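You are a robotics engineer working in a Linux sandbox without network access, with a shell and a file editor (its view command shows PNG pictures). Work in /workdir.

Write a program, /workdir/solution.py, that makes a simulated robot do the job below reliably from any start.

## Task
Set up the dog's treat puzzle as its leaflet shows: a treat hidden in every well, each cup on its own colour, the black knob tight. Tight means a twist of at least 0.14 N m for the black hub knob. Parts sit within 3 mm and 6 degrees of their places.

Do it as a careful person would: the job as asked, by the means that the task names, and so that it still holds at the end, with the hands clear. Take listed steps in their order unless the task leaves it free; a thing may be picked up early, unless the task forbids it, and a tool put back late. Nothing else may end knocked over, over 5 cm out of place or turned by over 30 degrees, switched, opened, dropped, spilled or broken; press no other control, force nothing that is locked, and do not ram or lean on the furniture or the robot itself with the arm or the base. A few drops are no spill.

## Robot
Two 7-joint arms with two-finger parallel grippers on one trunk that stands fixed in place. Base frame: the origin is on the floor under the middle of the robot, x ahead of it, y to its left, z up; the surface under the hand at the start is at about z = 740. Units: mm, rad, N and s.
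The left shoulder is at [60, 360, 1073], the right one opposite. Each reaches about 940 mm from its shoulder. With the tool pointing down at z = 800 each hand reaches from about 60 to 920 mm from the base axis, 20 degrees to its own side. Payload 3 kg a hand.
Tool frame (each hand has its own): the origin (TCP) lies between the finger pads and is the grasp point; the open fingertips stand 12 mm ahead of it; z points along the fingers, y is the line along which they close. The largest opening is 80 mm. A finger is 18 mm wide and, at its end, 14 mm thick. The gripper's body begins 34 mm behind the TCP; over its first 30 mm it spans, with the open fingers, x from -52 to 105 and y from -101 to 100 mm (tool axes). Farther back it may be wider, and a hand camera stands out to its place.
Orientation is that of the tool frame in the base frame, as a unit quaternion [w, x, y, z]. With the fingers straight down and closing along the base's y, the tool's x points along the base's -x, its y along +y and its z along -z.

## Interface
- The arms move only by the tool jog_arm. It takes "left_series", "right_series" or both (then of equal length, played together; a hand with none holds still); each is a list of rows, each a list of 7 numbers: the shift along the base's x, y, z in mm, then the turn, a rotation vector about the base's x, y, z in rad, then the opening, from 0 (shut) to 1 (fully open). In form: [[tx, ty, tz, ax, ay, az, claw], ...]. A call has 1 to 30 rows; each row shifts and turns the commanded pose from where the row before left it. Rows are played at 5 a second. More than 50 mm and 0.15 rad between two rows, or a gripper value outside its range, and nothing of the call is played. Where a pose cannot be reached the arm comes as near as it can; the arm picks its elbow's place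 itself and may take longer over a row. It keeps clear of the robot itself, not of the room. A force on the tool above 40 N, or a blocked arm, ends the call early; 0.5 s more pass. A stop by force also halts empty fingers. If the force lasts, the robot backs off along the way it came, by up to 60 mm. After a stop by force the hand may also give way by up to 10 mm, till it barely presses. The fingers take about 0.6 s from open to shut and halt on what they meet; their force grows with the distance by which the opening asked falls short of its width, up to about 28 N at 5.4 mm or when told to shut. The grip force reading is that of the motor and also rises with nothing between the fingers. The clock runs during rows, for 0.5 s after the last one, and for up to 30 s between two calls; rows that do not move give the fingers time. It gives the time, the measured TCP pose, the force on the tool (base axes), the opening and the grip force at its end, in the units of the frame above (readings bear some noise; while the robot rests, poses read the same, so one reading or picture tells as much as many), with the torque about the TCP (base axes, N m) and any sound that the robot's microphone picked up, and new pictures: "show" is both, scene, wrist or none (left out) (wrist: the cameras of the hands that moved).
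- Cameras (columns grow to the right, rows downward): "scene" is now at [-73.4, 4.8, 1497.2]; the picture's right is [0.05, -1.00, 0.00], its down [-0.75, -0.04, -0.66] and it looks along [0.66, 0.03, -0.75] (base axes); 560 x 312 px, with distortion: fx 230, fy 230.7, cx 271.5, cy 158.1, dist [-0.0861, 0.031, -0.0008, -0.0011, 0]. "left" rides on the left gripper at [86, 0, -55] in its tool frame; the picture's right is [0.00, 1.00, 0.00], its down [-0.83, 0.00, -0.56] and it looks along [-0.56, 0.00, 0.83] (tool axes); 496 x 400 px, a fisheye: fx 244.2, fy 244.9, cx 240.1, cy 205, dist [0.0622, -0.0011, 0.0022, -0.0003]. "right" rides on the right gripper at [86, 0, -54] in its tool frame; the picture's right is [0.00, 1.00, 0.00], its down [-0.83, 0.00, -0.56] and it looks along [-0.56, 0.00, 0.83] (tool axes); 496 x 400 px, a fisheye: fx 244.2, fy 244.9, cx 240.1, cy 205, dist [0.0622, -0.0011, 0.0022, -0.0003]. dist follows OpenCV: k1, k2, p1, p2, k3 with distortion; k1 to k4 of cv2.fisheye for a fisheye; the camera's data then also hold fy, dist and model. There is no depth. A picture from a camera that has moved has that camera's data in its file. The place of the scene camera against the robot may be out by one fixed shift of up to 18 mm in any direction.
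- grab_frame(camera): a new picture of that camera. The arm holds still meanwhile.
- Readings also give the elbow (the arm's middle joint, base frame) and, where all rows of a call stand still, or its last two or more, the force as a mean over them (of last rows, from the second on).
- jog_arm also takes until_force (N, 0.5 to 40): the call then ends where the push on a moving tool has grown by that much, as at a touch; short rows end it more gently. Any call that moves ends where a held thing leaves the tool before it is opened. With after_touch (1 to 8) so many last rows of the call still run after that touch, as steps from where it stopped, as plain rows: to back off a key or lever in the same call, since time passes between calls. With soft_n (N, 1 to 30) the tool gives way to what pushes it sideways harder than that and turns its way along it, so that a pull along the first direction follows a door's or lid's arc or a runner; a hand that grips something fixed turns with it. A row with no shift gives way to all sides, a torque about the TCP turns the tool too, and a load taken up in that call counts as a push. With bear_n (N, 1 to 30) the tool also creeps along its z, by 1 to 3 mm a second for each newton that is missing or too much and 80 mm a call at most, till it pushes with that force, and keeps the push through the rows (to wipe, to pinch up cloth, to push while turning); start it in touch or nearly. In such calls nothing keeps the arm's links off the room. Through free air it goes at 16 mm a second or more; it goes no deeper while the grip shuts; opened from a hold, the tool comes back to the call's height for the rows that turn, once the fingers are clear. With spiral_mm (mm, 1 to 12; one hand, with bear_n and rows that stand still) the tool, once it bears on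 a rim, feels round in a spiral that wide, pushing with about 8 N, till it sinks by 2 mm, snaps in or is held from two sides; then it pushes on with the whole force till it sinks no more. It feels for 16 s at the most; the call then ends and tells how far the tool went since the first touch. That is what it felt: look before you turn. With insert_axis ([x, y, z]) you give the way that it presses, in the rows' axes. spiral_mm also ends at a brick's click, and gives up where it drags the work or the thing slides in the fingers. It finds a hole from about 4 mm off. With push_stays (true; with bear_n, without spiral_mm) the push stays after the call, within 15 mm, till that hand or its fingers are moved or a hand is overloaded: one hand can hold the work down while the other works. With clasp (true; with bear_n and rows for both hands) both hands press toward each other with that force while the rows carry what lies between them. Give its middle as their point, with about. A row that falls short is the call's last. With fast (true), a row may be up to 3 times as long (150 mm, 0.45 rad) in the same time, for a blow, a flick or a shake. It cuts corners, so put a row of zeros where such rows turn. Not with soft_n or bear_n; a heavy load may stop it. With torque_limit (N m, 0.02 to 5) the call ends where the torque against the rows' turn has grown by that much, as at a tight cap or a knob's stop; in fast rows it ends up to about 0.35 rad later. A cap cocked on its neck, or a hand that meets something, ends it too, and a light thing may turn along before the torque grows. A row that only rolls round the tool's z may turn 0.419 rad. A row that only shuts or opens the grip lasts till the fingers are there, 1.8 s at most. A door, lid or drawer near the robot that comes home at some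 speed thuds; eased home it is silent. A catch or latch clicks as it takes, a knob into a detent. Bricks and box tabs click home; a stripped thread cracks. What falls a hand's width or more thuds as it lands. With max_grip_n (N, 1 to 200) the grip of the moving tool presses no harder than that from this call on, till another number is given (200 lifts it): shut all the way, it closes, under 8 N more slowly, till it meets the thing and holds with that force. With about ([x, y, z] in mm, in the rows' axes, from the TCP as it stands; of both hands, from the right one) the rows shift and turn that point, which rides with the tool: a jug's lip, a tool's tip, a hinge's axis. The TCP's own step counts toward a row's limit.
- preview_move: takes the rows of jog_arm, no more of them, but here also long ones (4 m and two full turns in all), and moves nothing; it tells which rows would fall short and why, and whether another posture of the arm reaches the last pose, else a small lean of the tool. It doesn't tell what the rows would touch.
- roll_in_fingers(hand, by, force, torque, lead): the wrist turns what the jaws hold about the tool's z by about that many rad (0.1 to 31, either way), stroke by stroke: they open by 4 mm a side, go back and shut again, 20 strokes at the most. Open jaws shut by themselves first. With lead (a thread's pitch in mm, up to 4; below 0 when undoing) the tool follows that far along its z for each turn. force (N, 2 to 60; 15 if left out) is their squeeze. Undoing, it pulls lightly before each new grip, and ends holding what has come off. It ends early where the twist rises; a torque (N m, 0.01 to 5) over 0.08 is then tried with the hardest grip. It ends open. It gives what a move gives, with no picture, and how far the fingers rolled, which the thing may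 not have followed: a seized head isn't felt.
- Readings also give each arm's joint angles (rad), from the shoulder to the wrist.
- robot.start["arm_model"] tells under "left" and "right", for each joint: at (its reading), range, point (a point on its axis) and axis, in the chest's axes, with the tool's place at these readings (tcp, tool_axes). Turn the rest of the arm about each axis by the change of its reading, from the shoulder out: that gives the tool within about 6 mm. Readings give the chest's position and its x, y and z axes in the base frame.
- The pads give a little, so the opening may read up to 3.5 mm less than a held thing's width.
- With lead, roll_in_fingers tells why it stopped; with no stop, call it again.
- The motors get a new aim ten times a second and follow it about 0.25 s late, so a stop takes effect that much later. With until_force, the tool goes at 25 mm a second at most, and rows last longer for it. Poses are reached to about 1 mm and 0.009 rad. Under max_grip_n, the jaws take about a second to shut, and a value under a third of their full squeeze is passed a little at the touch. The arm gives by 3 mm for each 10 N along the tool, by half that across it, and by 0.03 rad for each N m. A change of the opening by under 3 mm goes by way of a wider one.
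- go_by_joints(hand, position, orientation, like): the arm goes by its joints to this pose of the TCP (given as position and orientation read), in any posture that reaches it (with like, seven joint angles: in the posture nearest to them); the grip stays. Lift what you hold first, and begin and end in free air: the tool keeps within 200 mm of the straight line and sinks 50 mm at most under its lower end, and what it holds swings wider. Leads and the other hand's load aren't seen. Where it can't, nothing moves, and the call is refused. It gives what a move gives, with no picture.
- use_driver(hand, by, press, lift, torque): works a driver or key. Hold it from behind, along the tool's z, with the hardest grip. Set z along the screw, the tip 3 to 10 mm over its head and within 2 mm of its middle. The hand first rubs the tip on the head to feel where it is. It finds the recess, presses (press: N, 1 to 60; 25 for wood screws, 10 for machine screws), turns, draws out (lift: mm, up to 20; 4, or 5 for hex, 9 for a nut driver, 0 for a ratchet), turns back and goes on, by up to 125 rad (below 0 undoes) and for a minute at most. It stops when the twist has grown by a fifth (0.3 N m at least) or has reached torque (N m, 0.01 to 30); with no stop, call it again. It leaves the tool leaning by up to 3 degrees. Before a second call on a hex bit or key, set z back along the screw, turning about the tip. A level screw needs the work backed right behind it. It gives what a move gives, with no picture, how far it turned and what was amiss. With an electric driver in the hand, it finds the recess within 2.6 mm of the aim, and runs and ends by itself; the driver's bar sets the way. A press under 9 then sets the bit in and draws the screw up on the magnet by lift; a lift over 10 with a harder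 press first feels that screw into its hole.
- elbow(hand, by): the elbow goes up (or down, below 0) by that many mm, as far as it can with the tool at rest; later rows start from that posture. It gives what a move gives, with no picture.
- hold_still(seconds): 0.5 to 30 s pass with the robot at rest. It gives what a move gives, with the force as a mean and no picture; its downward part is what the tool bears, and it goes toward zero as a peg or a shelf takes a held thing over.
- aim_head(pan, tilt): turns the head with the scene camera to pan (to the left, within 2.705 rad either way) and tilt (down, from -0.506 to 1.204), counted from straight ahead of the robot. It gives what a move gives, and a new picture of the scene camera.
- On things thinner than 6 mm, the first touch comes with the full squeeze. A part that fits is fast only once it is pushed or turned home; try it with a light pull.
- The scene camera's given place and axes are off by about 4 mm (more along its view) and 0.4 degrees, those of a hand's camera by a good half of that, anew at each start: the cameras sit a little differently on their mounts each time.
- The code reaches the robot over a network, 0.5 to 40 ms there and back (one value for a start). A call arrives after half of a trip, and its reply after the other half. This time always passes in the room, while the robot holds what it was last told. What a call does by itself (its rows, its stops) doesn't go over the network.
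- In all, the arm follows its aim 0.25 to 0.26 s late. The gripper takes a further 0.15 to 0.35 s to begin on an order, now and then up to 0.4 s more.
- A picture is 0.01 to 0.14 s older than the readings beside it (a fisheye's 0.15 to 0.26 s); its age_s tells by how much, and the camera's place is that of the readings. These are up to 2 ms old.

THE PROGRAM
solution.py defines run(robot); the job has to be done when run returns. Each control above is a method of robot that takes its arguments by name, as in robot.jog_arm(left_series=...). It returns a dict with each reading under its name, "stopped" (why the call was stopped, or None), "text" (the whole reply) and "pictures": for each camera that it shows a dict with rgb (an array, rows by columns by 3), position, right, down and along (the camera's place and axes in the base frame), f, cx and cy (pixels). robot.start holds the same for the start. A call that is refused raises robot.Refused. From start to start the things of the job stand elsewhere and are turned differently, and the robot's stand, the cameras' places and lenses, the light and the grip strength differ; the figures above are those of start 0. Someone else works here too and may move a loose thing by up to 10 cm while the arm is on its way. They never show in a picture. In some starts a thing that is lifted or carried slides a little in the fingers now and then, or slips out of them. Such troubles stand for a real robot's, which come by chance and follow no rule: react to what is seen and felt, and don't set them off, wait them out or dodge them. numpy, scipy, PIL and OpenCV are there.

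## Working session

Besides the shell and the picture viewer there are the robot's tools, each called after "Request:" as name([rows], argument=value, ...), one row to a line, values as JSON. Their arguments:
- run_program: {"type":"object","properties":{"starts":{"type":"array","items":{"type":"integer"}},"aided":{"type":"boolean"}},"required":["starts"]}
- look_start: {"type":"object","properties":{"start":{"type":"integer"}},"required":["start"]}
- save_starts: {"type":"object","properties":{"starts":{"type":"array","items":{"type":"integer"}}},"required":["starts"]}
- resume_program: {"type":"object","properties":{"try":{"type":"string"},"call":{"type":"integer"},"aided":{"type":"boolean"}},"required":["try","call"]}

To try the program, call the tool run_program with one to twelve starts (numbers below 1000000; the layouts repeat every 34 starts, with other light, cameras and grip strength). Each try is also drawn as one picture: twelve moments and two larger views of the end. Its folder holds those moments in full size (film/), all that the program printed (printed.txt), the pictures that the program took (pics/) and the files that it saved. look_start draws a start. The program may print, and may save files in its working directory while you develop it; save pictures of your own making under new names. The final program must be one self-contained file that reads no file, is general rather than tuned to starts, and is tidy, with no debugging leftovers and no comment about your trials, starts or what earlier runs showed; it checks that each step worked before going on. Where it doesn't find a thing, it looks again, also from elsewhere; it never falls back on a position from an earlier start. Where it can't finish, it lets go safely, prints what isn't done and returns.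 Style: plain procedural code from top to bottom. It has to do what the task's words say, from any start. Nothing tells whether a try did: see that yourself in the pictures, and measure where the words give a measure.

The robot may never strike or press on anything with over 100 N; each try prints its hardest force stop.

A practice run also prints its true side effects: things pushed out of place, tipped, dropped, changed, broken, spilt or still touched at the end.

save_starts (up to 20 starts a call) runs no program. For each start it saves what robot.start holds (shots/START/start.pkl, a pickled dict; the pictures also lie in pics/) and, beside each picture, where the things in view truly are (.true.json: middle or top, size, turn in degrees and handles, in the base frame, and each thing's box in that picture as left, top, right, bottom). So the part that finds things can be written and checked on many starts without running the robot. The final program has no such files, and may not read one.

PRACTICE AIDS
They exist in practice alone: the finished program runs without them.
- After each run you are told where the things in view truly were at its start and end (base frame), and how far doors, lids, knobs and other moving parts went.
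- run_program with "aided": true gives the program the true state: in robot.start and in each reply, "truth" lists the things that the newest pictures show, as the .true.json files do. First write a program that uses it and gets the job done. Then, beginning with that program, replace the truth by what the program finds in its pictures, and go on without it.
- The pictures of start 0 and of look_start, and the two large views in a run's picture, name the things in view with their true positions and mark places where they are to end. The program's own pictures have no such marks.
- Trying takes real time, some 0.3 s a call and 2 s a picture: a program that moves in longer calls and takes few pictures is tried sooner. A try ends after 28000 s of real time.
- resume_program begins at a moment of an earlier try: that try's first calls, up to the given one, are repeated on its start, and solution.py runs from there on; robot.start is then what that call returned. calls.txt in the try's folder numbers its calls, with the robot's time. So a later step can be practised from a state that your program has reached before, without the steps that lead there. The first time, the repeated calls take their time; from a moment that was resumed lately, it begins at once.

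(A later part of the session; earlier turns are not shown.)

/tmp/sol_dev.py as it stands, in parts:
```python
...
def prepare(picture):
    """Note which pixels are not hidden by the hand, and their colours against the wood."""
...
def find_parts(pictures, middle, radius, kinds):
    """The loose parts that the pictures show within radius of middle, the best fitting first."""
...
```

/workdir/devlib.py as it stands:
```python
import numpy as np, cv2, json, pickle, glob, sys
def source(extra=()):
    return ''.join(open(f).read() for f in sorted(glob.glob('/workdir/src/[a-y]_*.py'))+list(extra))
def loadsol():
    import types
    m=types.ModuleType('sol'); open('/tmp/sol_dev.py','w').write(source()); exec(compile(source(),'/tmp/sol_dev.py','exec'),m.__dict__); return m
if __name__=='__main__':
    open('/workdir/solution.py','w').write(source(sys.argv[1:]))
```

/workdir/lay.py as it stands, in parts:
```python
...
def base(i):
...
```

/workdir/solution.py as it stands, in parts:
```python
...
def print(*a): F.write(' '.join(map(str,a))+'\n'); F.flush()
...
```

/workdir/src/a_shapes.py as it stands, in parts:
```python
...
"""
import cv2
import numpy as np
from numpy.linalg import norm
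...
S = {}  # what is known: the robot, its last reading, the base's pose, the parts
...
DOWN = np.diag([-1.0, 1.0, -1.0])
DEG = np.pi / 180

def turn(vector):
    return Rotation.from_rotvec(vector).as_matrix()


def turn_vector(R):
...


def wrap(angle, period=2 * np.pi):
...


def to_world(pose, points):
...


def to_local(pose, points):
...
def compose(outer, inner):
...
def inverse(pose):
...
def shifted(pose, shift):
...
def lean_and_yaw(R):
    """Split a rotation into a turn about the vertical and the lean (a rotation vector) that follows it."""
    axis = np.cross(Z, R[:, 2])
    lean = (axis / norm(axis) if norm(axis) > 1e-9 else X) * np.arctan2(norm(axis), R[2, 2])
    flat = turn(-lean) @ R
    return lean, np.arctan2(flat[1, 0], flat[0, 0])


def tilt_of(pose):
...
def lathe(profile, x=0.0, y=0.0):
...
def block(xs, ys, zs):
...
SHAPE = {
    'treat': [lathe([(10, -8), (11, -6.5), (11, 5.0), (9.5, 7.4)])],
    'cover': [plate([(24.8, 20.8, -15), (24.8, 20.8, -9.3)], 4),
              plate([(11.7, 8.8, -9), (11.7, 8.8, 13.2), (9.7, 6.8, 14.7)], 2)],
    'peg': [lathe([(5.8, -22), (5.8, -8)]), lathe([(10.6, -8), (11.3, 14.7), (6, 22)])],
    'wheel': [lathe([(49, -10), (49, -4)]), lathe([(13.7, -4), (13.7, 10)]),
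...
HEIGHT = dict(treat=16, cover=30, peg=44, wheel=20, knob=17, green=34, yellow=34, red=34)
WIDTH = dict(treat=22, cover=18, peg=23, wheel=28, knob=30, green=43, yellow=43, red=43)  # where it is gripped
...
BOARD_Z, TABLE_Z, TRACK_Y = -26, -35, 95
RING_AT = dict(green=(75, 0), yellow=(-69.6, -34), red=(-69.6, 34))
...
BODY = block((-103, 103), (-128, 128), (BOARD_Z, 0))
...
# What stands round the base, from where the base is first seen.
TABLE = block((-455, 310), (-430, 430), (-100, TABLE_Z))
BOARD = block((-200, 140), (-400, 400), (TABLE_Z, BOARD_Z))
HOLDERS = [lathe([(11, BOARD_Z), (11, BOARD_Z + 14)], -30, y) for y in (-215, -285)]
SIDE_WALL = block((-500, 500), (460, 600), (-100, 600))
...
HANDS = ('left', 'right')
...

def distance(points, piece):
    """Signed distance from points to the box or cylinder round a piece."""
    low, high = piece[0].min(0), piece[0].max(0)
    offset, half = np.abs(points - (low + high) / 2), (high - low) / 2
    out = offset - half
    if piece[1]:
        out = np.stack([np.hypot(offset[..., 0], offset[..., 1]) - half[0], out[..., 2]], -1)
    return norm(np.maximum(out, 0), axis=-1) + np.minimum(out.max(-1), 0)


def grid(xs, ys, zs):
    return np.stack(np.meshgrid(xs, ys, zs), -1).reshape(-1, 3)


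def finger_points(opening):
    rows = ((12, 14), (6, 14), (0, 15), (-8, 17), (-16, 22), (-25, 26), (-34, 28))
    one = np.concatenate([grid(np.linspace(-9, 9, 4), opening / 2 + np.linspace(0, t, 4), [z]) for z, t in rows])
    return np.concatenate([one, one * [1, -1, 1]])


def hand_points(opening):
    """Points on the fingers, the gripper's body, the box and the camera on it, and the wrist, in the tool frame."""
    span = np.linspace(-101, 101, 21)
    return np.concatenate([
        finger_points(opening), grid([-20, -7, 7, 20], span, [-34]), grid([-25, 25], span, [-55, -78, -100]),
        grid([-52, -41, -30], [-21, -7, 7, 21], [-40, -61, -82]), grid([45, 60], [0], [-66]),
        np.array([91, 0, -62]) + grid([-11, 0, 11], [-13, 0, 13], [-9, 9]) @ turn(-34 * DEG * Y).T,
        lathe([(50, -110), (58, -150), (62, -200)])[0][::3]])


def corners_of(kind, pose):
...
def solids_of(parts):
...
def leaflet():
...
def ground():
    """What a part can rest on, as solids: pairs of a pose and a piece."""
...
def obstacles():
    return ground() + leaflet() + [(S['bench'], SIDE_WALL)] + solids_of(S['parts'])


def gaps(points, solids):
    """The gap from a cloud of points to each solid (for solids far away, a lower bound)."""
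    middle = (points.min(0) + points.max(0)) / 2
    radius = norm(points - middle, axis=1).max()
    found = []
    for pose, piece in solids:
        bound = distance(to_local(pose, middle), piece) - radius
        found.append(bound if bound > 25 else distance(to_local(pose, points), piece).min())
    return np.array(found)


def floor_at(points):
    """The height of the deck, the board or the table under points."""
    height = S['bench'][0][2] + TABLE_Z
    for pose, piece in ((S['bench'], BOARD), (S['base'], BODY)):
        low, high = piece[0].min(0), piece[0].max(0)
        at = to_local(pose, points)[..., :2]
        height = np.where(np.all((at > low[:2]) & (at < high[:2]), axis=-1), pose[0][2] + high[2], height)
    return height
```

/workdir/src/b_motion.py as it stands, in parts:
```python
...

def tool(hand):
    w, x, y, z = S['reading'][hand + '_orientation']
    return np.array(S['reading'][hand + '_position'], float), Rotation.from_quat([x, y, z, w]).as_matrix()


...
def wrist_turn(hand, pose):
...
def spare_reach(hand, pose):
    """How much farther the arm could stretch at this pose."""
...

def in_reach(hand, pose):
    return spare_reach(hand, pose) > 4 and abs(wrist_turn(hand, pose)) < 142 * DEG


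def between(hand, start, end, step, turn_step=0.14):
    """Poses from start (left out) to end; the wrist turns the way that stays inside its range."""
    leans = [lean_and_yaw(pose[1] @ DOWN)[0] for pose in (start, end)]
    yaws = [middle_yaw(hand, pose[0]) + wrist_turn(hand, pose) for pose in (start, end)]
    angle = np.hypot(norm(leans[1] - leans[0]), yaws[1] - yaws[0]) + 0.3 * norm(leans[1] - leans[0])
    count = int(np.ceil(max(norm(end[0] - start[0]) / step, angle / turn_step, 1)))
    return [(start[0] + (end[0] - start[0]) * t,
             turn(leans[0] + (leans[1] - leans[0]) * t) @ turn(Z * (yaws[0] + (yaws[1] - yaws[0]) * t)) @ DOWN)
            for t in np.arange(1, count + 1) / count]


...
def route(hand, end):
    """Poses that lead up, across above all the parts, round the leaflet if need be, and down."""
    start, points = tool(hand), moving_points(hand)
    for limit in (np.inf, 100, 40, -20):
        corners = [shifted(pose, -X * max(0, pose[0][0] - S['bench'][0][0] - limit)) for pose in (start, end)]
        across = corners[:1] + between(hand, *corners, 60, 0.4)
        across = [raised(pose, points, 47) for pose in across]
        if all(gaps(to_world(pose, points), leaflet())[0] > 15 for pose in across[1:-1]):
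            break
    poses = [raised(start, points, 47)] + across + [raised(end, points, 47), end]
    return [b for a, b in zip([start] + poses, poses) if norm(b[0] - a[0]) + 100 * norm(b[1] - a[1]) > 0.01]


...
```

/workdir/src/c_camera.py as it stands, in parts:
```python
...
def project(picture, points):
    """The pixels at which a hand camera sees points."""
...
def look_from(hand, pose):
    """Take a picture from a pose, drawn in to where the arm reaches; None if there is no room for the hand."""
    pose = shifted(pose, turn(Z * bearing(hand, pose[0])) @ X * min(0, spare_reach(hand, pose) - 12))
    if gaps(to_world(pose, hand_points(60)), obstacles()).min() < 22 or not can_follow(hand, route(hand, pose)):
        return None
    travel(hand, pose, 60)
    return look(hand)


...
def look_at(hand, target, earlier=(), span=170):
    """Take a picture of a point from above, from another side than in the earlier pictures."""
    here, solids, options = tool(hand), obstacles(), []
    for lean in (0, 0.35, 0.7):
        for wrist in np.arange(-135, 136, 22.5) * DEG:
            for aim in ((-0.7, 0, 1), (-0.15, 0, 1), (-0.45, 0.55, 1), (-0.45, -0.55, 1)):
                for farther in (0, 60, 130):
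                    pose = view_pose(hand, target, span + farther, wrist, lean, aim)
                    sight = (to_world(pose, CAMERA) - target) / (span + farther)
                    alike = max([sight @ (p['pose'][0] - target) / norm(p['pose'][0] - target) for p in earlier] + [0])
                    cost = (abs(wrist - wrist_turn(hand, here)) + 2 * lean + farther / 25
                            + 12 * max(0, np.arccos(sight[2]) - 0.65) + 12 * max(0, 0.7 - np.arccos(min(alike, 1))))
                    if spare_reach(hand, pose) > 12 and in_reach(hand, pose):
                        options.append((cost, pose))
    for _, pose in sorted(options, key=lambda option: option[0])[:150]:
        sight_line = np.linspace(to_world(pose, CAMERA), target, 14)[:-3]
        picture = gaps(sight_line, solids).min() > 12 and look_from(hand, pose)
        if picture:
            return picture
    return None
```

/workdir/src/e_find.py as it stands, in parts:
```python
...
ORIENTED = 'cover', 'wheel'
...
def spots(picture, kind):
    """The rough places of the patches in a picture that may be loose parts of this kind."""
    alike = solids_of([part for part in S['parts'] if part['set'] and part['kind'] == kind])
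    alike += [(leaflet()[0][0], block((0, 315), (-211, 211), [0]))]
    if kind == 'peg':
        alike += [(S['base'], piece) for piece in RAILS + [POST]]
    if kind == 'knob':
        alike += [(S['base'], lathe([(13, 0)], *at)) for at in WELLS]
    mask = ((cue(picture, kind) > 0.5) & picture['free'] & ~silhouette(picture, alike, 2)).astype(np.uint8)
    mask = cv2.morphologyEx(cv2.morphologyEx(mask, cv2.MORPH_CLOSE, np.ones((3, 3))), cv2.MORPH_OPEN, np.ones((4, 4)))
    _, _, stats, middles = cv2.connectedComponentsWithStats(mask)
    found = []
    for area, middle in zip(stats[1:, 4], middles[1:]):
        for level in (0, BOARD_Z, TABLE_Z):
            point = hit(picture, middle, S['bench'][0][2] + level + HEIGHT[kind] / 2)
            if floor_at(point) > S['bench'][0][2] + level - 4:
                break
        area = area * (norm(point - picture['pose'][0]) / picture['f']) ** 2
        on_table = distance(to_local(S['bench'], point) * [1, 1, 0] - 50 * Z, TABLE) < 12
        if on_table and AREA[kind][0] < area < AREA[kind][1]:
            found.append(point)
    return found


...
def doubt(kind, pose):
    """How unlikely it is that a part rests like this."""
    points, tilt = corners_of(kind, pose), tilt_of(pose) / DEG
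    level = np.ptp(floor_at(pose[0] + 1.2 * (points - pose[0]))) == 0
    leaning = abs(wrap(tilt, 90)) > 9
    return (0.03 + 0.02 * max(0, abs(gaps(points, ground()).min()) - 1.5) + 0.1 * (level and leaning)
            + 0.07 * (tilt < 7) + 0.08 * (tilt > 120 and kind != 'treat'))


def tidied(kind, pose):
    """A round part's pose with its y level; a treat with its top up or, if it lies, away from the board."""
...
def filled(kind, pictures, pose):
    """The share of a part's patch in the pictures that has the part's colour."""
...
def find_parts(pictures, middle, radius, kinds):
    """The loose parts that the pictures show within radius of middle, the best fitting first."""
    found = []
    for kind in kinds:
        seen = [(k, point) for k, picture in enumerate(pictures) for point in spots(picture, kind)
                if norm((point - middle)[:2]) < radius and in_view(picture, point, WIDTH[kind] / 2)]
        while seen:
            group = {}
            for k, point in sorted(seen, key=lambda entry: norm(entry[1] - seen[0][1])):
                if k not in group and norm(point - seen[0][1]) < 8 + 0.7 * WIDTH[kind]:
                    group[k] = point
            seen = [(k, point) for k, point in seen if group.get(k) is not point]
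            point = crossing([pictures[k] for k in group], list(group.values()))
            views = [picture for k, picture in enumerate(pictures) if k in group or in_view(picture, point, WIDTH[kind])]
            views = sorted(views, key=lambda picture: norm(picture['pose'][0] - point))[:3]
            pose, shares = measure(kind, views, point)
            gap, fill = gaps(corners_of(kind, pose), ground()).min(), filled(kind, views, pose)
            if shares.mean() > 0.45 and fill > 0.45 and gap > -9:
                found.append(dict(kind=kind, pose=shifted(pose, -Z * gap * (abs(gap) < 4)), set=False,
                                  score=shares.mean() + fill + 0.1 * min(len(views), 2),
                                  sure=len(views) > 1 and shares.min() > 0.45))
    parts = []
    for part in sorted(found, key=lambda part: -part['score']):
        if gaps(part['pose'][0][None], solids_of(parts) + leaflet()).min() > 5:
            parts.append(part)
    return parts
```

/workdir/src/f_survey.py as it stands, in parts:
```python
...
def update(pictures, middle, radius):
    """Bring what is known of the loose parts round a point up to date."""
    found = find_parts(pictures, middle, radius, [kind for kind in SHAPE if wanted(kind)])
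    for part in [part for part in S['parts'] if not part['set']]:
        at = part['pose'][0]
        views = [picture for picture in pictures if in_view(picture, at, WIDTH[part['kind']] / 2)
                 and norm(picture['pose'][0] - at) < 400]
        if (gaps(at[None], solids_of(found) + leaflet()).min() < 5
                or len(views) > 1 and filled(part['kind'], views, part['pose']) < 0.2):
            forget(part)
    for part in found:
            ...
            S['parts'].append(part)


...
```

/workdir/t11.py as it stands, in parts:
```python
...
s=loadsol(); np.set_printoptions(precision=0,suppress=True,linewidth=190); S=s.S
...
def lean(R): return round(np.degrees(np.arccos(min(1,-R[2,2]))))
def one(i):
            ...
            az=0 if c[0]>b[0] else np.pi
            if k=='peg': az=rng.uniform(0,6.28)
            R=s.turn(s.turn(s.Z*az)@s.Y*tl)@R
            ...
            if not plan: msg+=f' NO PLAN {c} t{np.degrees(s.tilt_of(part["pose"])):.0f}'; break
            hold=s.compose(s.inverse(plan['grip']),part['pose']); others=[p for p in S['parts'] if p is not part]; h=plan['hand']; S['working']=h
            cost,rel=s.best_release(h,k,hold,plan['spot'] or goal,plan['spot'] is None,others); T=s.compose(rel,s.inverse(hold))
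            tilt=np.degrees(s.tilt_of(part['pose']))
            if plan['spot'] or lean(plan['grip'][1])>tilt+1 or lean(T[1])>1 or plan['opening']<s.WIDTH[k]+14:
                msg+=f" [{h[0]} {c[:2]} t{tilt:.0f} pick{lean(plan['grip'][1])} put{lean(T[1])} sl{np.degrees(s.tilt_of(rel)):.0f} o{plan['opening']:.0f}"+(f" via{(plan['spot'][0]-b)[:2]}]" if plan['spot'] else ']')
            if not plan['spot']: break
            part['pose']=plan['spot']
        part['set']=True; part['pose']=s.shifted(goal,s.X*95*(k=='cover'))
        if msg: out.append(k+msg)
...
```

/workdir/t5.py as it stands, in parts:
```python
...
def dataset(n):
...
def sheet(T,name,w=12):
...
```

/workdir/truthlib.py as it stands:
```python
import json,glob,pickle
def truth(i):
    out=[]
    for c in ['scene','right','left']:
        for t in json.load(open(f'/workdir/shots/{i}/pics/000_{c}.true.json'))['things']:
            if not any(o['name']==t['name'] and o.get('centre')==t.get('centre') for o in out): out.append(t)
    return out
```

```bash
cd /workdir; python3 - <<'E'
a=open('src/a_shapes.py').read()
a=a.replace("""def turn(vector):
    return Rotation.from_rotvec(vector).as_matrix()
""","""def turn(vector):
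    return cv2.Rodrigues(np.asarray(vector, float))[0]
""")
a=a.replace("""    axis = np.cross(Z, R[:, 2])
""","""    axis = np.array([-R[1, 2], R[0, 2], 0])
""")
i=a.index("def distance("); j=a.index("def grid(")
a=a[:i]+a[j:]
i=a.index("def gaps("); j=a.index("def floor_at(")
a=a[:i]+'''def boxed(solids):
    """The boxes and cylinders round solids, as arrays: middles, axes, half sizes, which are round."""
    low, high = (np.array([limit(piece[0], 0) for _, piece in solids]) for limit in (np.min, np.max))
    return (np.array([to_world(pose, middle) for (pose, _), middle in zip(solids, (low + high) / 2)]),
            np.array([pose[1] for pose, _ in solids]), (high - low) / 2, np.array([piece[1] for _, piece in solids]))


def distances(points, middles, axes, halves, round_ones):
    """The signed distance from each box or cylinder to each point."""
    offset = np.abs((points - middles[:, None]) @ axes)
    offset[round_ones, :, :2] = np.hypot(offset[round_ones, :, :1], offset[round_ones, :, 1:2]) * [1, 0]
    x, y, z = np.moveaxis(offset - halves[:, None], 2, 0)
    outside = np.sqrt(np.maximum(x, 0) ** 2 + np.maximum(y, 0) ** 2 + np.maximum(z, 0) ** 2)
    return outside + np.minimum(np.maximum(np.maximum(x, y), z), 0)


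def gap(points, boxes):
    """The least gap between a cloud of points and boxes, or 50 if there is more room than that."""
    middle = points.mean(0)
    near = distances(middle[None], *boxes)[:, 0] < norm(points - middle, axis=1).max() + 50
    return distances(points, *[array[near] for array in boxes]).min(initial=50)


'''+a[j:]
a=a.replace("import cv2\n","from functools import lru_cache\n\nimport cv2\n").replace("def finger_points","@lru_cache\ndef finger_points").replace("def hand_points","@lru_cache\ndef hand_points")
a=a.replace("    return ground() + leaflet() + [(S['bench'], SIDE_WALL)] + solids_of(S['parts'])","    return boxed(ground() + leaflet() + [(S['bench'], SIDE_WALL)] + solids_of(S['parts']))")
open('src/a_shapes.py','w').write(a)
b=open('src/b_motion.py').read()
b=b.replace("all(gaps(to_world(pose, points), leaflet())[0] > 15 for","all(gap(to_world(pose, points), boxed(leaflet())) > 15 for")
open('src/b_motion.py','w').write(b)
c=open('src/c_camera.py').read()
c=c.replace("gaps(to_world(pose, hand_points(60)), obstacles()).min()","gap(to_world(pose, hand_points(60)), obstacles())").replace("gaps(sight_line, solids).min()","gap(sight_line, boxes)").replace("here, solids, options","here, boxes, options")
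open('src/c_camera.py','w').write(c)
e=open('src/e_find.py').read()
e=e.replace("""        on_table = distance(to_local(S['bench'], point) * [1, 1, 0] - 50 * Z, TABLE) < 12
""","""        on_table = gap(point[None] - 100 * Z, boxed([(S['bench'], TABLE)])) < 12
""").replace("abs(gaps(points, ground()).min())","abs(gap(points, boxed(ground())))")
e=e.replace("""            gap, fill = gaps(corners_of(kind, pose), ground()).min(), filled(kind, views, pose)
            if shares.mean() > 0.45 and fill > 0.45 and gap > -9:
                found.append(dict(kind=kind, pose=shifted(pose, -Z * gap * (abs(gap) < 4)), set=False,""",
"""            afloat, fill = gap(corners_of(kind, pose), boxed(ground())), filled(kind, views, pose)
            if shares.mean() > 0.45 and fill > 0.45 and afloat > -9:
                found.append(dict(kind=kind, pose=shifted(pose, -Z * afloat * (abs(afloat) < 4)), set=False,""")
e=e.replace("gaps(part['pose'][0][None], solids_of(parts) + leaflet()).min() > 5","gap(part['pose'][0][None], boxed(solids_of(parts) + leaflet())) > 5")
open('src/e_find.py','w').write(e)
f=open('src/f_survey.py').read()
f=f.replace("gaps(at[None], solids_of(found) + leaflet()).min() < 5","gap(at[None], boxed(solids_of(found) + leaflet())) < 5")
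open('src/f_survey.py','w').write(f)
a=open('src/a_shapes.py').read()
a=a.replace("TABLE = block((-455, 310), (-430, 430), (-100, TABLE_Z))","TABLE = block((-455, 310), (-430, 430), (-200, TABLE_Z))")
open('src/a_shapes.py','w').write(a)
E
cat > src/g_plan.py <<'E'


# ---------------------------------------------------------------- planning grips

# For each kind: the height on its axis at which the pads hold it; the most that the tool may be pitched against it
# when it is set in, and the slant from which it rights itself (degrees); the heights above its place at which it
# may be let go; how far above its place it can first touch.
HANDLING = dict(treat=(6, 30, 30, (9.5, 12, 14, 16.5, 18.5, 20.5, 23, 25), 23), cover=(5, 30, 8, [0], 8),
                peg=(10.5, 60, 0, (0, 3, 6), 14), wheel=(4, 30, 8, [0], 33), knob=(1, 0, 15, [0], 5),
                **dict.fromkeys(RING_AT, (5, 45, 10, (0, 3), 8)))
PADS_AT, PITCH, SLANT, LET_GO, ENTRY = ({kind: row[k] for kind, row in HANDLING.items()} for k in range(5))
SPINS = np.arange(24) * 15 * DEG


def way_in(R):
    """The direction in which the open fingers come down past a part."""
    way = R[:, 1] * R[2, 1] - Z
    return way / norm(way)


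def grip_width(kind, hold):
    """The width of a part along the line on which the fingers close."""
    return round(np.ptp(to_world(hold, SHAPE[kind][min(1, len(SHAPE[kind]) - 1)][0])[:, 1]))


def strain(hand, pose):
    """How awkward a pose is for the arm."""
    spare, wrist = spare_reach(hand, pose), wrist_turn(hand, pose)
    if spare < 4 or abs(wrist) > WRIST_RANGE or pose[1][2, 2] > -0.45:
        return np.inf
    return 0.12 * wrist ** 2 + np.arccos(min(1, -pose[1][2, 2])) + 0.03 * max(0, 30 - spare)


def surroundings(without=None):
    """What the fingers may come close to, and what they must keep well off."""
    others = [part for part in S['parts'] if part is not without]
    return boxed(ground()), boxed(solids_of(others) + leaflet() + [(S['bench'], SIDE_WALL)])


def crowding(pose, opening, around):
    """How tight it is for the hand on its way down to a pose: 0 with room to spare, inf if it would touch."""
    fingers, body = np.split(to_world(pose, hand_points(opening)), [len(finger_points(opening))])
    if gap(fingers, around[0]) < 1.3 or gap(body, around[0]) < 6:
        return np.inf
    room = 12
    for back in (0, 20, 45, 75):
        shift = way_in(pose[1]) * back
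        room = min(room, gap(fingers - shift, around[1]), gap(body - shift, around[1]) - 4)
        if room < 3:
            return np.inf
    return 0.08 * (12 - room)


def cheapest(options, extra, enough):
    """The least cost and its result; options begin with a cost, extra(option) gives a further cost and a result."""
    found = [(np.inf, None)]
    for option in sorted(options, key=lambda option: option[0]):
        if option[0] >= min(cost for cost, _ in found) - 0.05 or len(found) > enough:
            break
        cost, result = extra(option)
        if cost < np.inf:
            found.append((option[0] + cost, result))
    return min(found, key=lambda entry: entry[0])


def best_release(hand, kind, hold, goal, slants, around):
    """The cost of the best way to set a held part down at goal, and the part's pose as it is let go.

    On a spare spot the part may be let go at one of the slants; for its own place, slants is None.
    """
    options, heights = [], [0] if slants else LET_GO[kind]
    for spin in (0, np.pi) if kind in ORIENTED and not slants else SPINS:
        for slant in slants or [0]:
            R = goal[1] @ turn(Z * spin) @ turn(hold[1][1] * slant * DEG)
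            rise = -corners_of(kind, (np.zeros(3), R))[:, 2].min() - HEIGHT[kind] / 2 if slant else 0
            pose = goal[0] + Z * rise, R
            options.append((strain(hand, compose(pose, inverse(hold))) + 4 * abs(wrap(slant, 90)) * DEG, pose))

    def extra(option):
        for height in heights:
            pose = shifted(option[1], Z * height)
            cost = crowding(compose(pose, inverse(hold)), grip_width(kind, hold) + 10, around)
            if cost < np.inf:
                return cost + 0.15 * (height - heights[0]), pose
        return np.inf, None

    return cheapest(options, extra, 12)


def grips(part, most_pitch, barred):
    """Ways to grip a part, as (cost, hand, the tool's pose, a key that is alike for grips that hold it alike)."""
    kind, pose = part['kind'], part['pose']
    options = []
    for spin in SPINS[::6] if kind == 'cover' else SPINS:
        for pitch in [p for p in np.arange(-150, 151, 7.5) if abs(p) <= most_pitch]:
            R = pose[1] @ turn(Z * spin) @ DOWN @ turn(Y * pitch * DEG)
            if R[2, 2] > -0.45 or abs(R[2, 1]) > (0.62 if tilt_of(pose) < 45 * DEG else 0.1):
                continue
            way = way_in(R)
            for lift in [lift for lift in (0, 2.5, 5) if lift + 5 < 6 * R[:, 2] @ way + 9 * abs(R[:, 0] @ way)]:
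                grip = to_world(pose, Z * PADS_AT[kind] * max(pose[1][2, 2], kind == 'peg')) - 6 * R[:, 2] - lift * way, R
                cost = 1.5 * abs(pitch) * DEG + 0.1 * lift + 1.5 * (kind == 'cover' and abs(np.sin(spin)) > 0.5)
                for hand in HANDS:
                    if not any(hand == other and norm(turn_vector(R @ bad.T)) < 0.3 for other, bad in barred):
                        key = hand, pitch, lift, spin if kind in ORIENTED else 0
                        options.append((cost + strain(hand, grip) + 0.25 * (hand != S['working']), hand, grip, key))
    return options


def best_grip(part, most_pitch, around, barred, sequel):
    """The plan of the best grip, or None; sequel(hand, hold) gives the cost of what follows, and where that is."""
    sequels, own = {}, boxed(solids_of([part]))

    def extra(option):
        _, hand, grip, key = option
        hold = compose(inverse(grip), part['pose'])
        for play in (18, 10) if sequels.get(key, [0])[0] < np.inf else ():
            opening = min(80, grip_width(part['kind'], hold) + play)
            cost = crowding(grip, opening, around) + 0.05 * (18 - play)
            if cost < np.inf and gap(to_world(grip, hand_points(opening)), own) > 1.3:
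                if key not in sequels:
                    sequels[key] = sequel(hand, hold)
                return cost + sequels[key][0], dict(hand=hand, grip=grip, opening=opening, relay=sequels[key][1])
        return np.inf, None

    return cheapest(grips(part, most_pitch, barred), extra, 30)[1]


def direct_plan(part, goal, around, barred=()):
    """A plan that takes a part straight to its place."""
    return best_grip(part, PITCH[part['kind']], around, barred,
                     lambda hand, hold: (best_release(hand, part['kind'], hold, goal, None, around)[0], None))


def spare_spots(kind, start, goal, around):
    """Bare, level spots from which an upright part can be taken straight to its place, the nearest first."""
    beside = boxed([(S['base'], BODY)] + [(S['bench'], piece) for piece in HOLDERS])
    rim = lathe([(max(WIDTH[kind], np.ptp(SHAPE[kind][0][0][:, 0])) / 2 + 14, 0)])[0]
    spots = []
    for point in to_world(S['bench'], grid([-320, -280, -240, -160, -90, -20], np.arange(-320, 321, 40), [0])):
        pose = np.array([*point[:2], floor_at(point) + HEIGHT[kind] / 2]), np.eye(3)
        room = min(gap(pose[0] + rim, beside), gap(pose[0] + rim, around[1]))
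        if np.ptp(floor_at(pose[0] + rim)) == 0 and room > 15:
            spots.append((norm(pose[0] - start) + norm(pose[0] - goal[0]) - 5 * room, pose))
    spots = [pose for _, pose in sorted(spots, key=lambda spot: spot[0])]
    good = (pose for pose in spots[:30] if direct_plan(dict(kind=kind, pose=pose), goal, around))
    return [pose for _, pose in zip(range(4), good)]


def best_relay(hand, kind, hold, spots, slants, around):
    """The cost of putting a held part down on the best of the spots, and that spot with the slants."""
    return cheapest([(0.15 * k, spot) for k, spot in enumerate(spots)],
                    lambda option: (best_release(hand, kind, hold, option[1], slants, around)[0], (option[1], slants)), 2)


def upright_slants(kind):
    return sorted({SLANT[kind] * share for share in (-1, -0.5, 0, 0.5, 1)})


def make_plan(part, goal, barred=()):
    """Hand, grip and opening for a part, and where to put it down if it must be gripped anew; or None."""
    kind, around = part['kind'], surroundings(part)
    plan = direct_plan(part, goal, around, barred)
    spots = [] if plan else spare_spots(kind, part['pose'][0], goal, around)
    for slants in [upright_slants(kind)] + [[-90, 90]] * (tilt_of(part['pose']) > 45 * DEG):
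        plan = plan or best_grip(part, 150, around, barred,
                                 lambda hand, hold: best_relay(hand, kind, hold, spots, slants, around))
    return plan
E
python3 - <<'E'
b=open('/workdir/src/b_motion.py').read()
i=b.index("def in_reach"); j=b.index("def between")
b=b[:i]+b[j:]
b=b.replace("def tool(hand):","WRIST_RANGE = 142 * DEG\n\n\ndef tool(hand):")
open('/workdir/src/b_motion.py','w').write(b)
c=open('/workdir/src/c_camera.py').read()
c=c.replace("and in_reach(hand, pose):","and abs(wrist_turn(hand, pose)) < WRIST_RANGE:")
open('/workdir/src/c_camera.py','w').write(c)
t=open('/workdir/t11.py').read()
t=t.replace("others=[p for p in S['parts'] if p is not part]; ","others=s.surroundings(part); plan['spot']=plan['relay'] and plan['relay'][0]; ")
t=t.replace("plan['spot'] or goal,plan['spot'] is None,others","*(plan['relay'] or (goal,None)),others")
t=t.replace("            part['pose']=plan['spot']\n","            part['pose']=plan['spot'] if s.tilt_of(rel)<1 else s.tidied(k,rel)\n")
open('/workdir/t11.py','w').write(t)
E
sed -i "s/\[\[-90, 90\]\] \* (tilt_of(part\['pose'\]) > 45 \* DEG)/([[-90, 90]] if tilt_of(part['pose']) > 45 * DEG else [])/" src/g_plan.py
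export OMP_NUM_THREADS=1 OPENBLAS_NUM_THREADS=1; time python3 t11.py 0 1 9 14
```

```text
0 | [655. 102.] | 11s | treat [l [-209.  -54.] t90 pick30 put30 sl30 o40 via[-160.  -40.]] | green [r [ 225. -309.] t0 pick15 put15 sl0 o62] | red [r [ 153. -382.] t15 pick0 put15 sl0 o62]
1 | [655.   2.] | 18s | treat [r [-208.  145.] t90 pick23 put38 sl30 o40 via[-160.  160.]] | peg [r [ 127. -325.] t87 pick27 put60 sl0 o41 via[ -90. -240.]]
9 | [755. 152.] | 18s | treat [l [-141. -179.] t0 pick8 put8 sl0 o40] | treat [l [-208. -108.] t90 pick45 put30 sl15 o40 via[-160.  -80.]] | treat [l [-247.   -6.] t0 pick8 put8 sl0 o40] | treat [l [-210. -159.] t0 pick15 put15 sl0 o40] | peg [l [ -30. -285.] t0 pick15 put15 sl0 o41] | knob [l [-210. -217.] t0 pick23 put23 sl0 o48 via[-160. -200.]] | green [r [  65. -355.] t0 pick0 put0 sl0 o62 via[-160. -200.]] [l [-160. -200.] t0 pick8 put8 sl0 o62] | red [r [ 148. -334.] t18 pick28 put45 sl0 o62]
14 | [705.  52.] | 19s | treat [l [151. 260.] t90 pick8 put8 sl90 o40 via[-90. 280.]] [l [-90. 280.] t90 pick30 put30 sl30 o40 via[-90. 280.]] | peg NO PLAN [ 166. -262.  -24.] t87 | green [r [ 145. -372.] t20 pick3 put23 sl0 o62]
real	0m38.343s
user	1m4.425s
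sys	0m0.235s
```

```bash
cd /workdir; export OMP_NUM_THREADS=1 OPENBLAS_NUM_THREADS=1; cat > t12.py <<'E'
from t5 import *
for n in (69,82,90):
    L,M=dataset(n); P=[p for p in L if p['tag']=='close' and 'peg' in p['extra']['name'] and p['extra']['tilt']>50][:2]
    s.S['bench']=s.S['base']=M[P[0]['hand']][0]
    for p in P: s.prepare(p)
    f=s.find_parts(P,np.array(P[0]['extra']['centre']),30,['peg'])[0]; u=f['pose'][1][:,2]; print(n%34,np.degrees(np.arctan2(u[1],u[0])),P[0]['extra'])
E
python3 t12.py
```

```text
1 142.13930029899086 {'name': 'white locking peg', 'centre': [782.0, -323.0, 760.0], 'size': [23.0, 23.0, 44.0], 'yaw': -129.0, 'tilt': 87, 'foot_top_z': [743.0, 777.0]}
14 -0.7664387838158305 {'name': 'white locking peg', 'centre': [871.0, -210.0, 751.0], 'size': [23.0, 23.0, 44.0], 'yaw': 94.0, 'tilt': 87, 'foot_top_z': [734.0, 768.0]}
22 168.24474060690764 {'name': 'white locking peg', 'centre': [417.0, -86.0, 751.0], 'size': [23.0, 23.0, 44.0], 'yaw': -102.0, 'tilt': 87, 'foot_top_z': [736.0, 765.0]}
```

```bash
cd /workdir; python3 - <<'E'
g=open('src/g_plan.py').read()
i=g.index("def grips("); j=g.index("def direct_plan")
g=g[:i]+'''def grips(part, most_pitch, skews):
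    """Ways to grip a part: a cost, the tool's pose, and the part's pose in the tool once the fingers have shut.

    The tool may be spun about the part's axis and pitched about the line on which the fingers close. It may also be
    skew to the part, which then turns into line as the fingers shut.
    """
    kind, pose = part['kind'], part['pose']
    lying = tilt_of(pose) > 60 * DEG
    point = to_world(pose, Z * PADS_AT[kind] * (kind == 'peg' or not lying))
    for spin in SPINS[::6] if kind == 'cover' else SPINS:
        for pitch in [pitch for pitch in np.arange(-150, 151, 7.5) if abs(pitch) <= most_pitch]:
            R = pose[1] @ turn(Z * spin) @ DOWN @ turn(Y * pitch * DEG)
            if R[2, 2] > -0.45 or abs(R[2, 1]) > (0.3 if lying else 0.62):
                continue
            way = way_in(R)
            for lift in [lift for lift in (0, 2.5, 5) if lift + 5 < 6 * R[:, 2] @ way + 9 * abs(R[:, 0] @ way)]:
                offset = -6 * R[:, 2] - lift * way
                for skew in skews:
                    askew = turn(np.cross(pose[1][:, 2], R[:, 1]) * skew * DEG * (2 if lying else 1))
                    cost = (1.5 * abs(pitch) + 5 * abs(skew)) * DEG + 0.1 * lift + 1.5 * (kind == 'cover') * np.sin(spin) ** 2
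                    yield cost, (point + askew @ offset, askew @ R), compose(inverse((point + offset, R)), pose)


def best_grip(part, most_pitch, skews, around, barred, sequel):
    """The plan of the best grip, or None; sequel(hand, hold) gives the cost of what follows, and where that is."""
    kind, own, sequels = part['kind'], boxed(solids_of([part])), {}

    def extra(option):
        _, hand, grip, hold = option
        key = hand, *np.round(hold[0]), *np.round(hold[1][:, 2], 2), *np.round(hold[1][1] * (kind in ORIENTED), 2)
        if sequels.get(key, [0])[0] == np.inf or any(
                hand == plan['hand'] and norm(turn_vector(grip[1] @ plan['grip'][1].T)) < 0.3 for plan in barred):
            return np.inf, None
        for play in (18, 10):
            opening = min(80, grip_width(kind, hold) + play)
            cost = crowding(grip, opening, around) + 0.05 * (18 - play)
            if cost < np.inf and gap(to_world(grip, hand_points(opening)), own) > 1.3:
                if key not in sequels:
                    sequels[key] = sequel(hand, hold)
                return cost + sequels[key][0], dict(hand=hand, grip=grip, hold=hold, opening=opening, relay=sequels[key][1])
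        return np.inf, None

    return cheapest([(cost + strain(hand, grip) + 0.25 * (hand != S['working']), hand, grip, hold)
                     for cost, grip, hold in grips(part, most_pitch, skews) for hand in HANDS], extra, 30)[1]


'''+g[j:]
g=g.replace("best_grip(part, PITCH[part['kind']], around, barred,","best_grip(part, PITCH[part['kind']], [0], around, barred,")
i=g.index("    for slants in [upright_slants")
g=g[:i]+'''    for skews in ([0], [-12, -6, 6, 12]):
        for slants in [upright_slants(kind)] + ([[-90, 90]] if tilt_of(part['pose']) > 60 * DEG else []):
            plan = plan or best_grip(part, 150, skews, around, barred,
                                     lambda hand, hold: best_relay(hand, kind, hold, spots, slants, around))
    return plan
'''
open('src/g_plan.py','w').write(g)
t=open('t11.py').read()
t=t.replace("az=rng.uniform(0,6.28)","az=np.radians(t['yaw']-90)").replace("hold=s.compose(s.inverse(plan['grip']),part['pose']);","hold=plan['hold']; sk=np.degrees(np.arcsin(abs(plan['grip'][1][:,1]@part['pose'][1][:,2])));").replace(" o{plan['opening']:.0f}\"","\"+(f' sk{sk:.0f}' if sk>1 else '')+(' narrow' if plan['opening']<s.WIDTH[k]+14 else '')")
t=t.replace("lean(plan['grip'][1])>tilt+1 or lean(T[1])>1 or","lean(T[1])>(23 if k in s.RING_AT else 1) or")
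open('t11.py','w').write(t)
E
export OMP_NUM_THREADS=1 OPENBLAS_NUM_THREADS=1; time python3 t11.py | sed 's/\. / /g; s/\.\]/]/g; s/  */ /g; s/treat \[[lr] \[[^]]*\] t90 pick[0-9]* put[0-9]* sl[13][05] via\[[^]]*\]\]/lyingT/g'
```

```text
0 | [655 102] | 14s | lyingT
1 | [655 2] | 21s | lyingT | peg [r [ 127 -325] t87 pick27 put60 sl0 via[ -90 -240]]
2 | [705 52] | 11s | knob [r [ 140 -259] t36 pick16 put37 sl15 via[-160 -200]]
3 | [755 52] | 13s | treat [r [-229 -70] t0 pick15 put15 sl0] | treat [l [-263 -176] t0 pick15 put15 sl0] | peg [r [ 130 -340] t0 pick15 put15 sl0] | green [r [ 65 -355] t0 pick30 put30 sl0]
4 | [655 2] | 20s | lyingT | peg [r [ 218 -278] t0 pick15 put15 sl0]
5 | [655 52] | 20s | treat [l [-209 -103] t0 pick15 put15 sl0] | lyingT
6 | [755 2] | 10s | treat [r [-253 120] t0 pick23 put23 sl0] | peg [r [ 123 -333] t0 pick15 put15 sl0]
7 | [655 -48] | 10s | cover [l [150 286] t13 pick8 put7 sl0]
8 | [705 52] | 10s
9 | [755 152] | 24s | treat [l [-141 -179] t0 pick8 put8 sl0] | lyingT | treat [l [-247 -6] t0 pick8 put8 sl0] | treat [l [-210 -159] t0 pick15 put15 sl0] | peg [l [ -30 -285] t0 pick15 put15 sl0] | knob [l [-210 -217] t0 pick23 put23 sl0 via[-160 -200]] | green [r [ 65 -355] t0 pick0 put0 sl0 via[-160 -200]] | red [r [ 148 -334] t18 pick28 put45 sl0]
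10 | [655 152] | 27s | lyingT | lyingT | treat [l [-207 -278] t0 pick15 put15 sl0] | yellow [r [ 232 -277] t0 pick30 put30 sl0]
11 | [705 2] | 16s | lyingT [r [-160 200] t0 pick8 put8 sl0]
12 | [705 2] | 10s | treat [r [-261 74] t0 pick8 put8 sl0]
13 | [705 2] | 13s | treat [r [-209 -86] t0 pick15 put15 sl0] | treat [r [-211 -147] t0 pick15 put15 sl0]
14 | [705 52] | 44s | treat [l [151 260] t90 pick8 put8 sl90 via[-90 280]] [l [-90 280] t90 pick30 put30 sl30 via[-90 280]] | peg [r [ 166 -262] t87 pick18 put15 sl90 via[-20 40]] [l [-20 40] t90 pick0 put0 sl90 narrow via[-20 40]] [l [-20 40] t90 pick0 put0 sl90 narrow via[-20 40]]
15 | [705 102] | 12s | treat [l [-209 -278] t0 pick15 put15 sl0] | green [r [ 149 -266] t17 pick14 put30 sl0] | yellow [r [ 216 -310] t0 pick30 put30 sl0]
16 | [655 52] | 12s | treat [l [-210 130] t0 pick8 put8 sl0]
17 | [655 2] | 10s
18 | [655 52] | 11s | treat [l [-212 -132] t0 pick15 put15 sl0]
19 | [755 52] | 29s | treat [r [-180 -158] t0 pick8 put8 sl0] | lyingT | lyingT | treat [l [-170 209] t0 pick15 put15 sl0] | peg [l [ -30 -215] t0 pick23 put23 sl0] | knob [r [-167 -325] t0 pick0 put0 sl0 via[-240 -320]] | green [r [ 65 -355] t0 pick30 put30 sl0] | yellow [r [ 150 -360] t16 pick22 put38 sl0]
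20 | [655 52] | 10s
21 | [755 102] | 17s | treat [l [-156 -67] t0 pick15 put15 sl0] | treat [l [-209 -119] t51 pick44 put8 sl0] | treat [l [-175 302] t0 pick15 put15 sl0] | peg [r [-142 -331] t0 pick8 put8 sl0] | green [r [ 129 -345] t0 pick23 put23 sl0 via[ -90 -240]]
22 | [655 -48] | 29s | treat [r [-207 3] t0 pick12 put0 sl0 sk12 narrow via[-160 0]] | lyingT | peg [l [-238 -38] t87 pick49 put38 sl0]
23 | [655 -48] | 13s | treat [r [-207 -31] t0 pick15 put15 sl0]
24 | [655 2] | 17s | lyingT
25 | [705 -48] | 11s | treat [r [-210 -165] t0 pick8 put8 sl0]
26 | [705 152] | 10s | peg [r [ 142 -299] t0 pick15 put15 sl0] | green [r [ 130 -362] t0 pick30 put30 sl0]
27 | [705 102] | 17s | lyingT | treat [l [-208 -20] t0 pick15 put15 sl0] | treat [l [-206 -203] t0 pick15 put15 sl0] | peg [r [ 172 -258] t0 pick15 put15 sl0] | green [r [ 152 -332] t15 pick16 put30 sl0]
28 | [755 102] | 16s | treat [l [-171 14] t0 pick15 put15 sl0] | treat [l [-208 -224] t0 pick15 put15 sl0] | peg [l [ -30 -215] t0 pick15 put15 sl0] | green [r [ 65 -355] t0 pick0 put0 sl0 via[-160 -200]] | yellow [r [ 151 -299] t16 pick30 put45 sl0]
29 | [705 152] | 10s | green [r [ 65 -355] t0 pick30 put30 sl0]
30 | [705 2] | 9s | treat [r [-269 146] t0 pick8 put8 sl0] | peg [r [ 165 -289] t0 pick15 put15 sl0]
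31 | [655 52] | 10s | cover [l [190 268] t0 pick15 put15 sl0]
32 | [705 2] | 20s | treat [r [-226 143] t0 pick8 put8 sl0] | lyingT | peg [r [ 222 -367] t0 pick38 put38 sl0]
33 | [705 -48] | 15s | peg NO PLAN [ 248 -259 -13] t0
real	4m32.003s
user	8m10.455s
sys	0m0.304s
```

```bash
cd /workdir; export OMP_NUM_THREADS=1; python3 - <<'E'
from lay import *
R=[]
for i in range(34):
    b=base(i)
    for t in truth(i):
        r=np.array(t['centre'][:2])-b
        if -216<r[0]<-185 and 'treat' in t['name']: R.append((int(r[0]),int(t['centre'][2]),t['tilt']))
from collections import Counter
print(sorted(Counter(R).items()))
print([(t['name'][-5:],np.array(t['centre'])-np.r_[base(22),0],t['tilt']) for t in truth(22) if t['centre'][0]<500])
E
cat > t13.py <<'E'
from t5 import *
T=[]
for n in (90,100,73):
    L,M=dataset(n); s.S['bench']=s.S['base']=B=(np.r_[base(n%34),775],np.eye(3))
    P=[p for p in L if p['tag']=='close' and 'treat' in p['extra']['name'] and abs(p['extra']['centre'][0]-B[0][0]+208)<8][:4]
    for p in P:
        c=np.array(p['extra']['centre'],float); z=3; size=390; px=s.project(p,c); A=np.array([[z,0,size/2-px[0]*z],[0,z,size/2-px[1]*z]],float)
        im=cv2.warpAffine(p['rgb'],A,(size,size),flags=cv2.INTER_CUBIC)
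        for zz,col in ((749,(0,255,255)),(740,(255,0,255))):
            for q in s.project(p,np.c_[np.full(30,B[0][0]-200),c[1]+np.linspace(-60,60,30),np.full(30,zz)]): cv2.circle(im,tuple(int(v) for v in (q*z+A[:,2]).round()),1,col,-1)
        T.append(im)
sheet(T[:8],'view/a.png',4)
E
python3 t13.py
```

```text
[((-215, 751, 90), 1), ((-213, 751, 90), 2), ((-212, 748, 0), 2), ((-212, 751, 90), 1), ((-211, 748, 0), 5), ((-211, 751, 90), 1), ((-210, 748, 0), 3), ((-209, 748, 0), 3), ((-209, 751, 90), 3), ((-209, 752, 51), 1), ((-209, 752, 53), 1), ((-208, 748, 0), 2), ((-208, 751, 90), 4), ((-207, 748, 0), 3), ((-207, 751, 90), 1), ((-206, 748, 0), 1), ((-206, 752, 32), 1), ((-205, 752, 34), 4), ((-193, 757, 0), 1), ((-192, 757, 0), 1), ((-191, 757, 0), 3), ((-190, 757, 0), 2), ((-189, 757, 0), 1), ((-187, 757, 0), 2), ((-186, 757, 0), 1)]
[('treat', array([-207.,    3.,  748.]), 0), ('treat', array([-212.,   45.,  751.]), 90), ('treat', array([-295.,   70.,  748.]), 0), ('treat', array([-259.,   23.,  748.]), 0), ('treat', array([-295.,  -60.,  748.]), 0), ('g peg', array([-238.,  -38.,  751.]), 87), ('g peg', array([-187., -231.,  771.]), 0), (' knob', array([-175., -299.,  757.]), 0)]
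```

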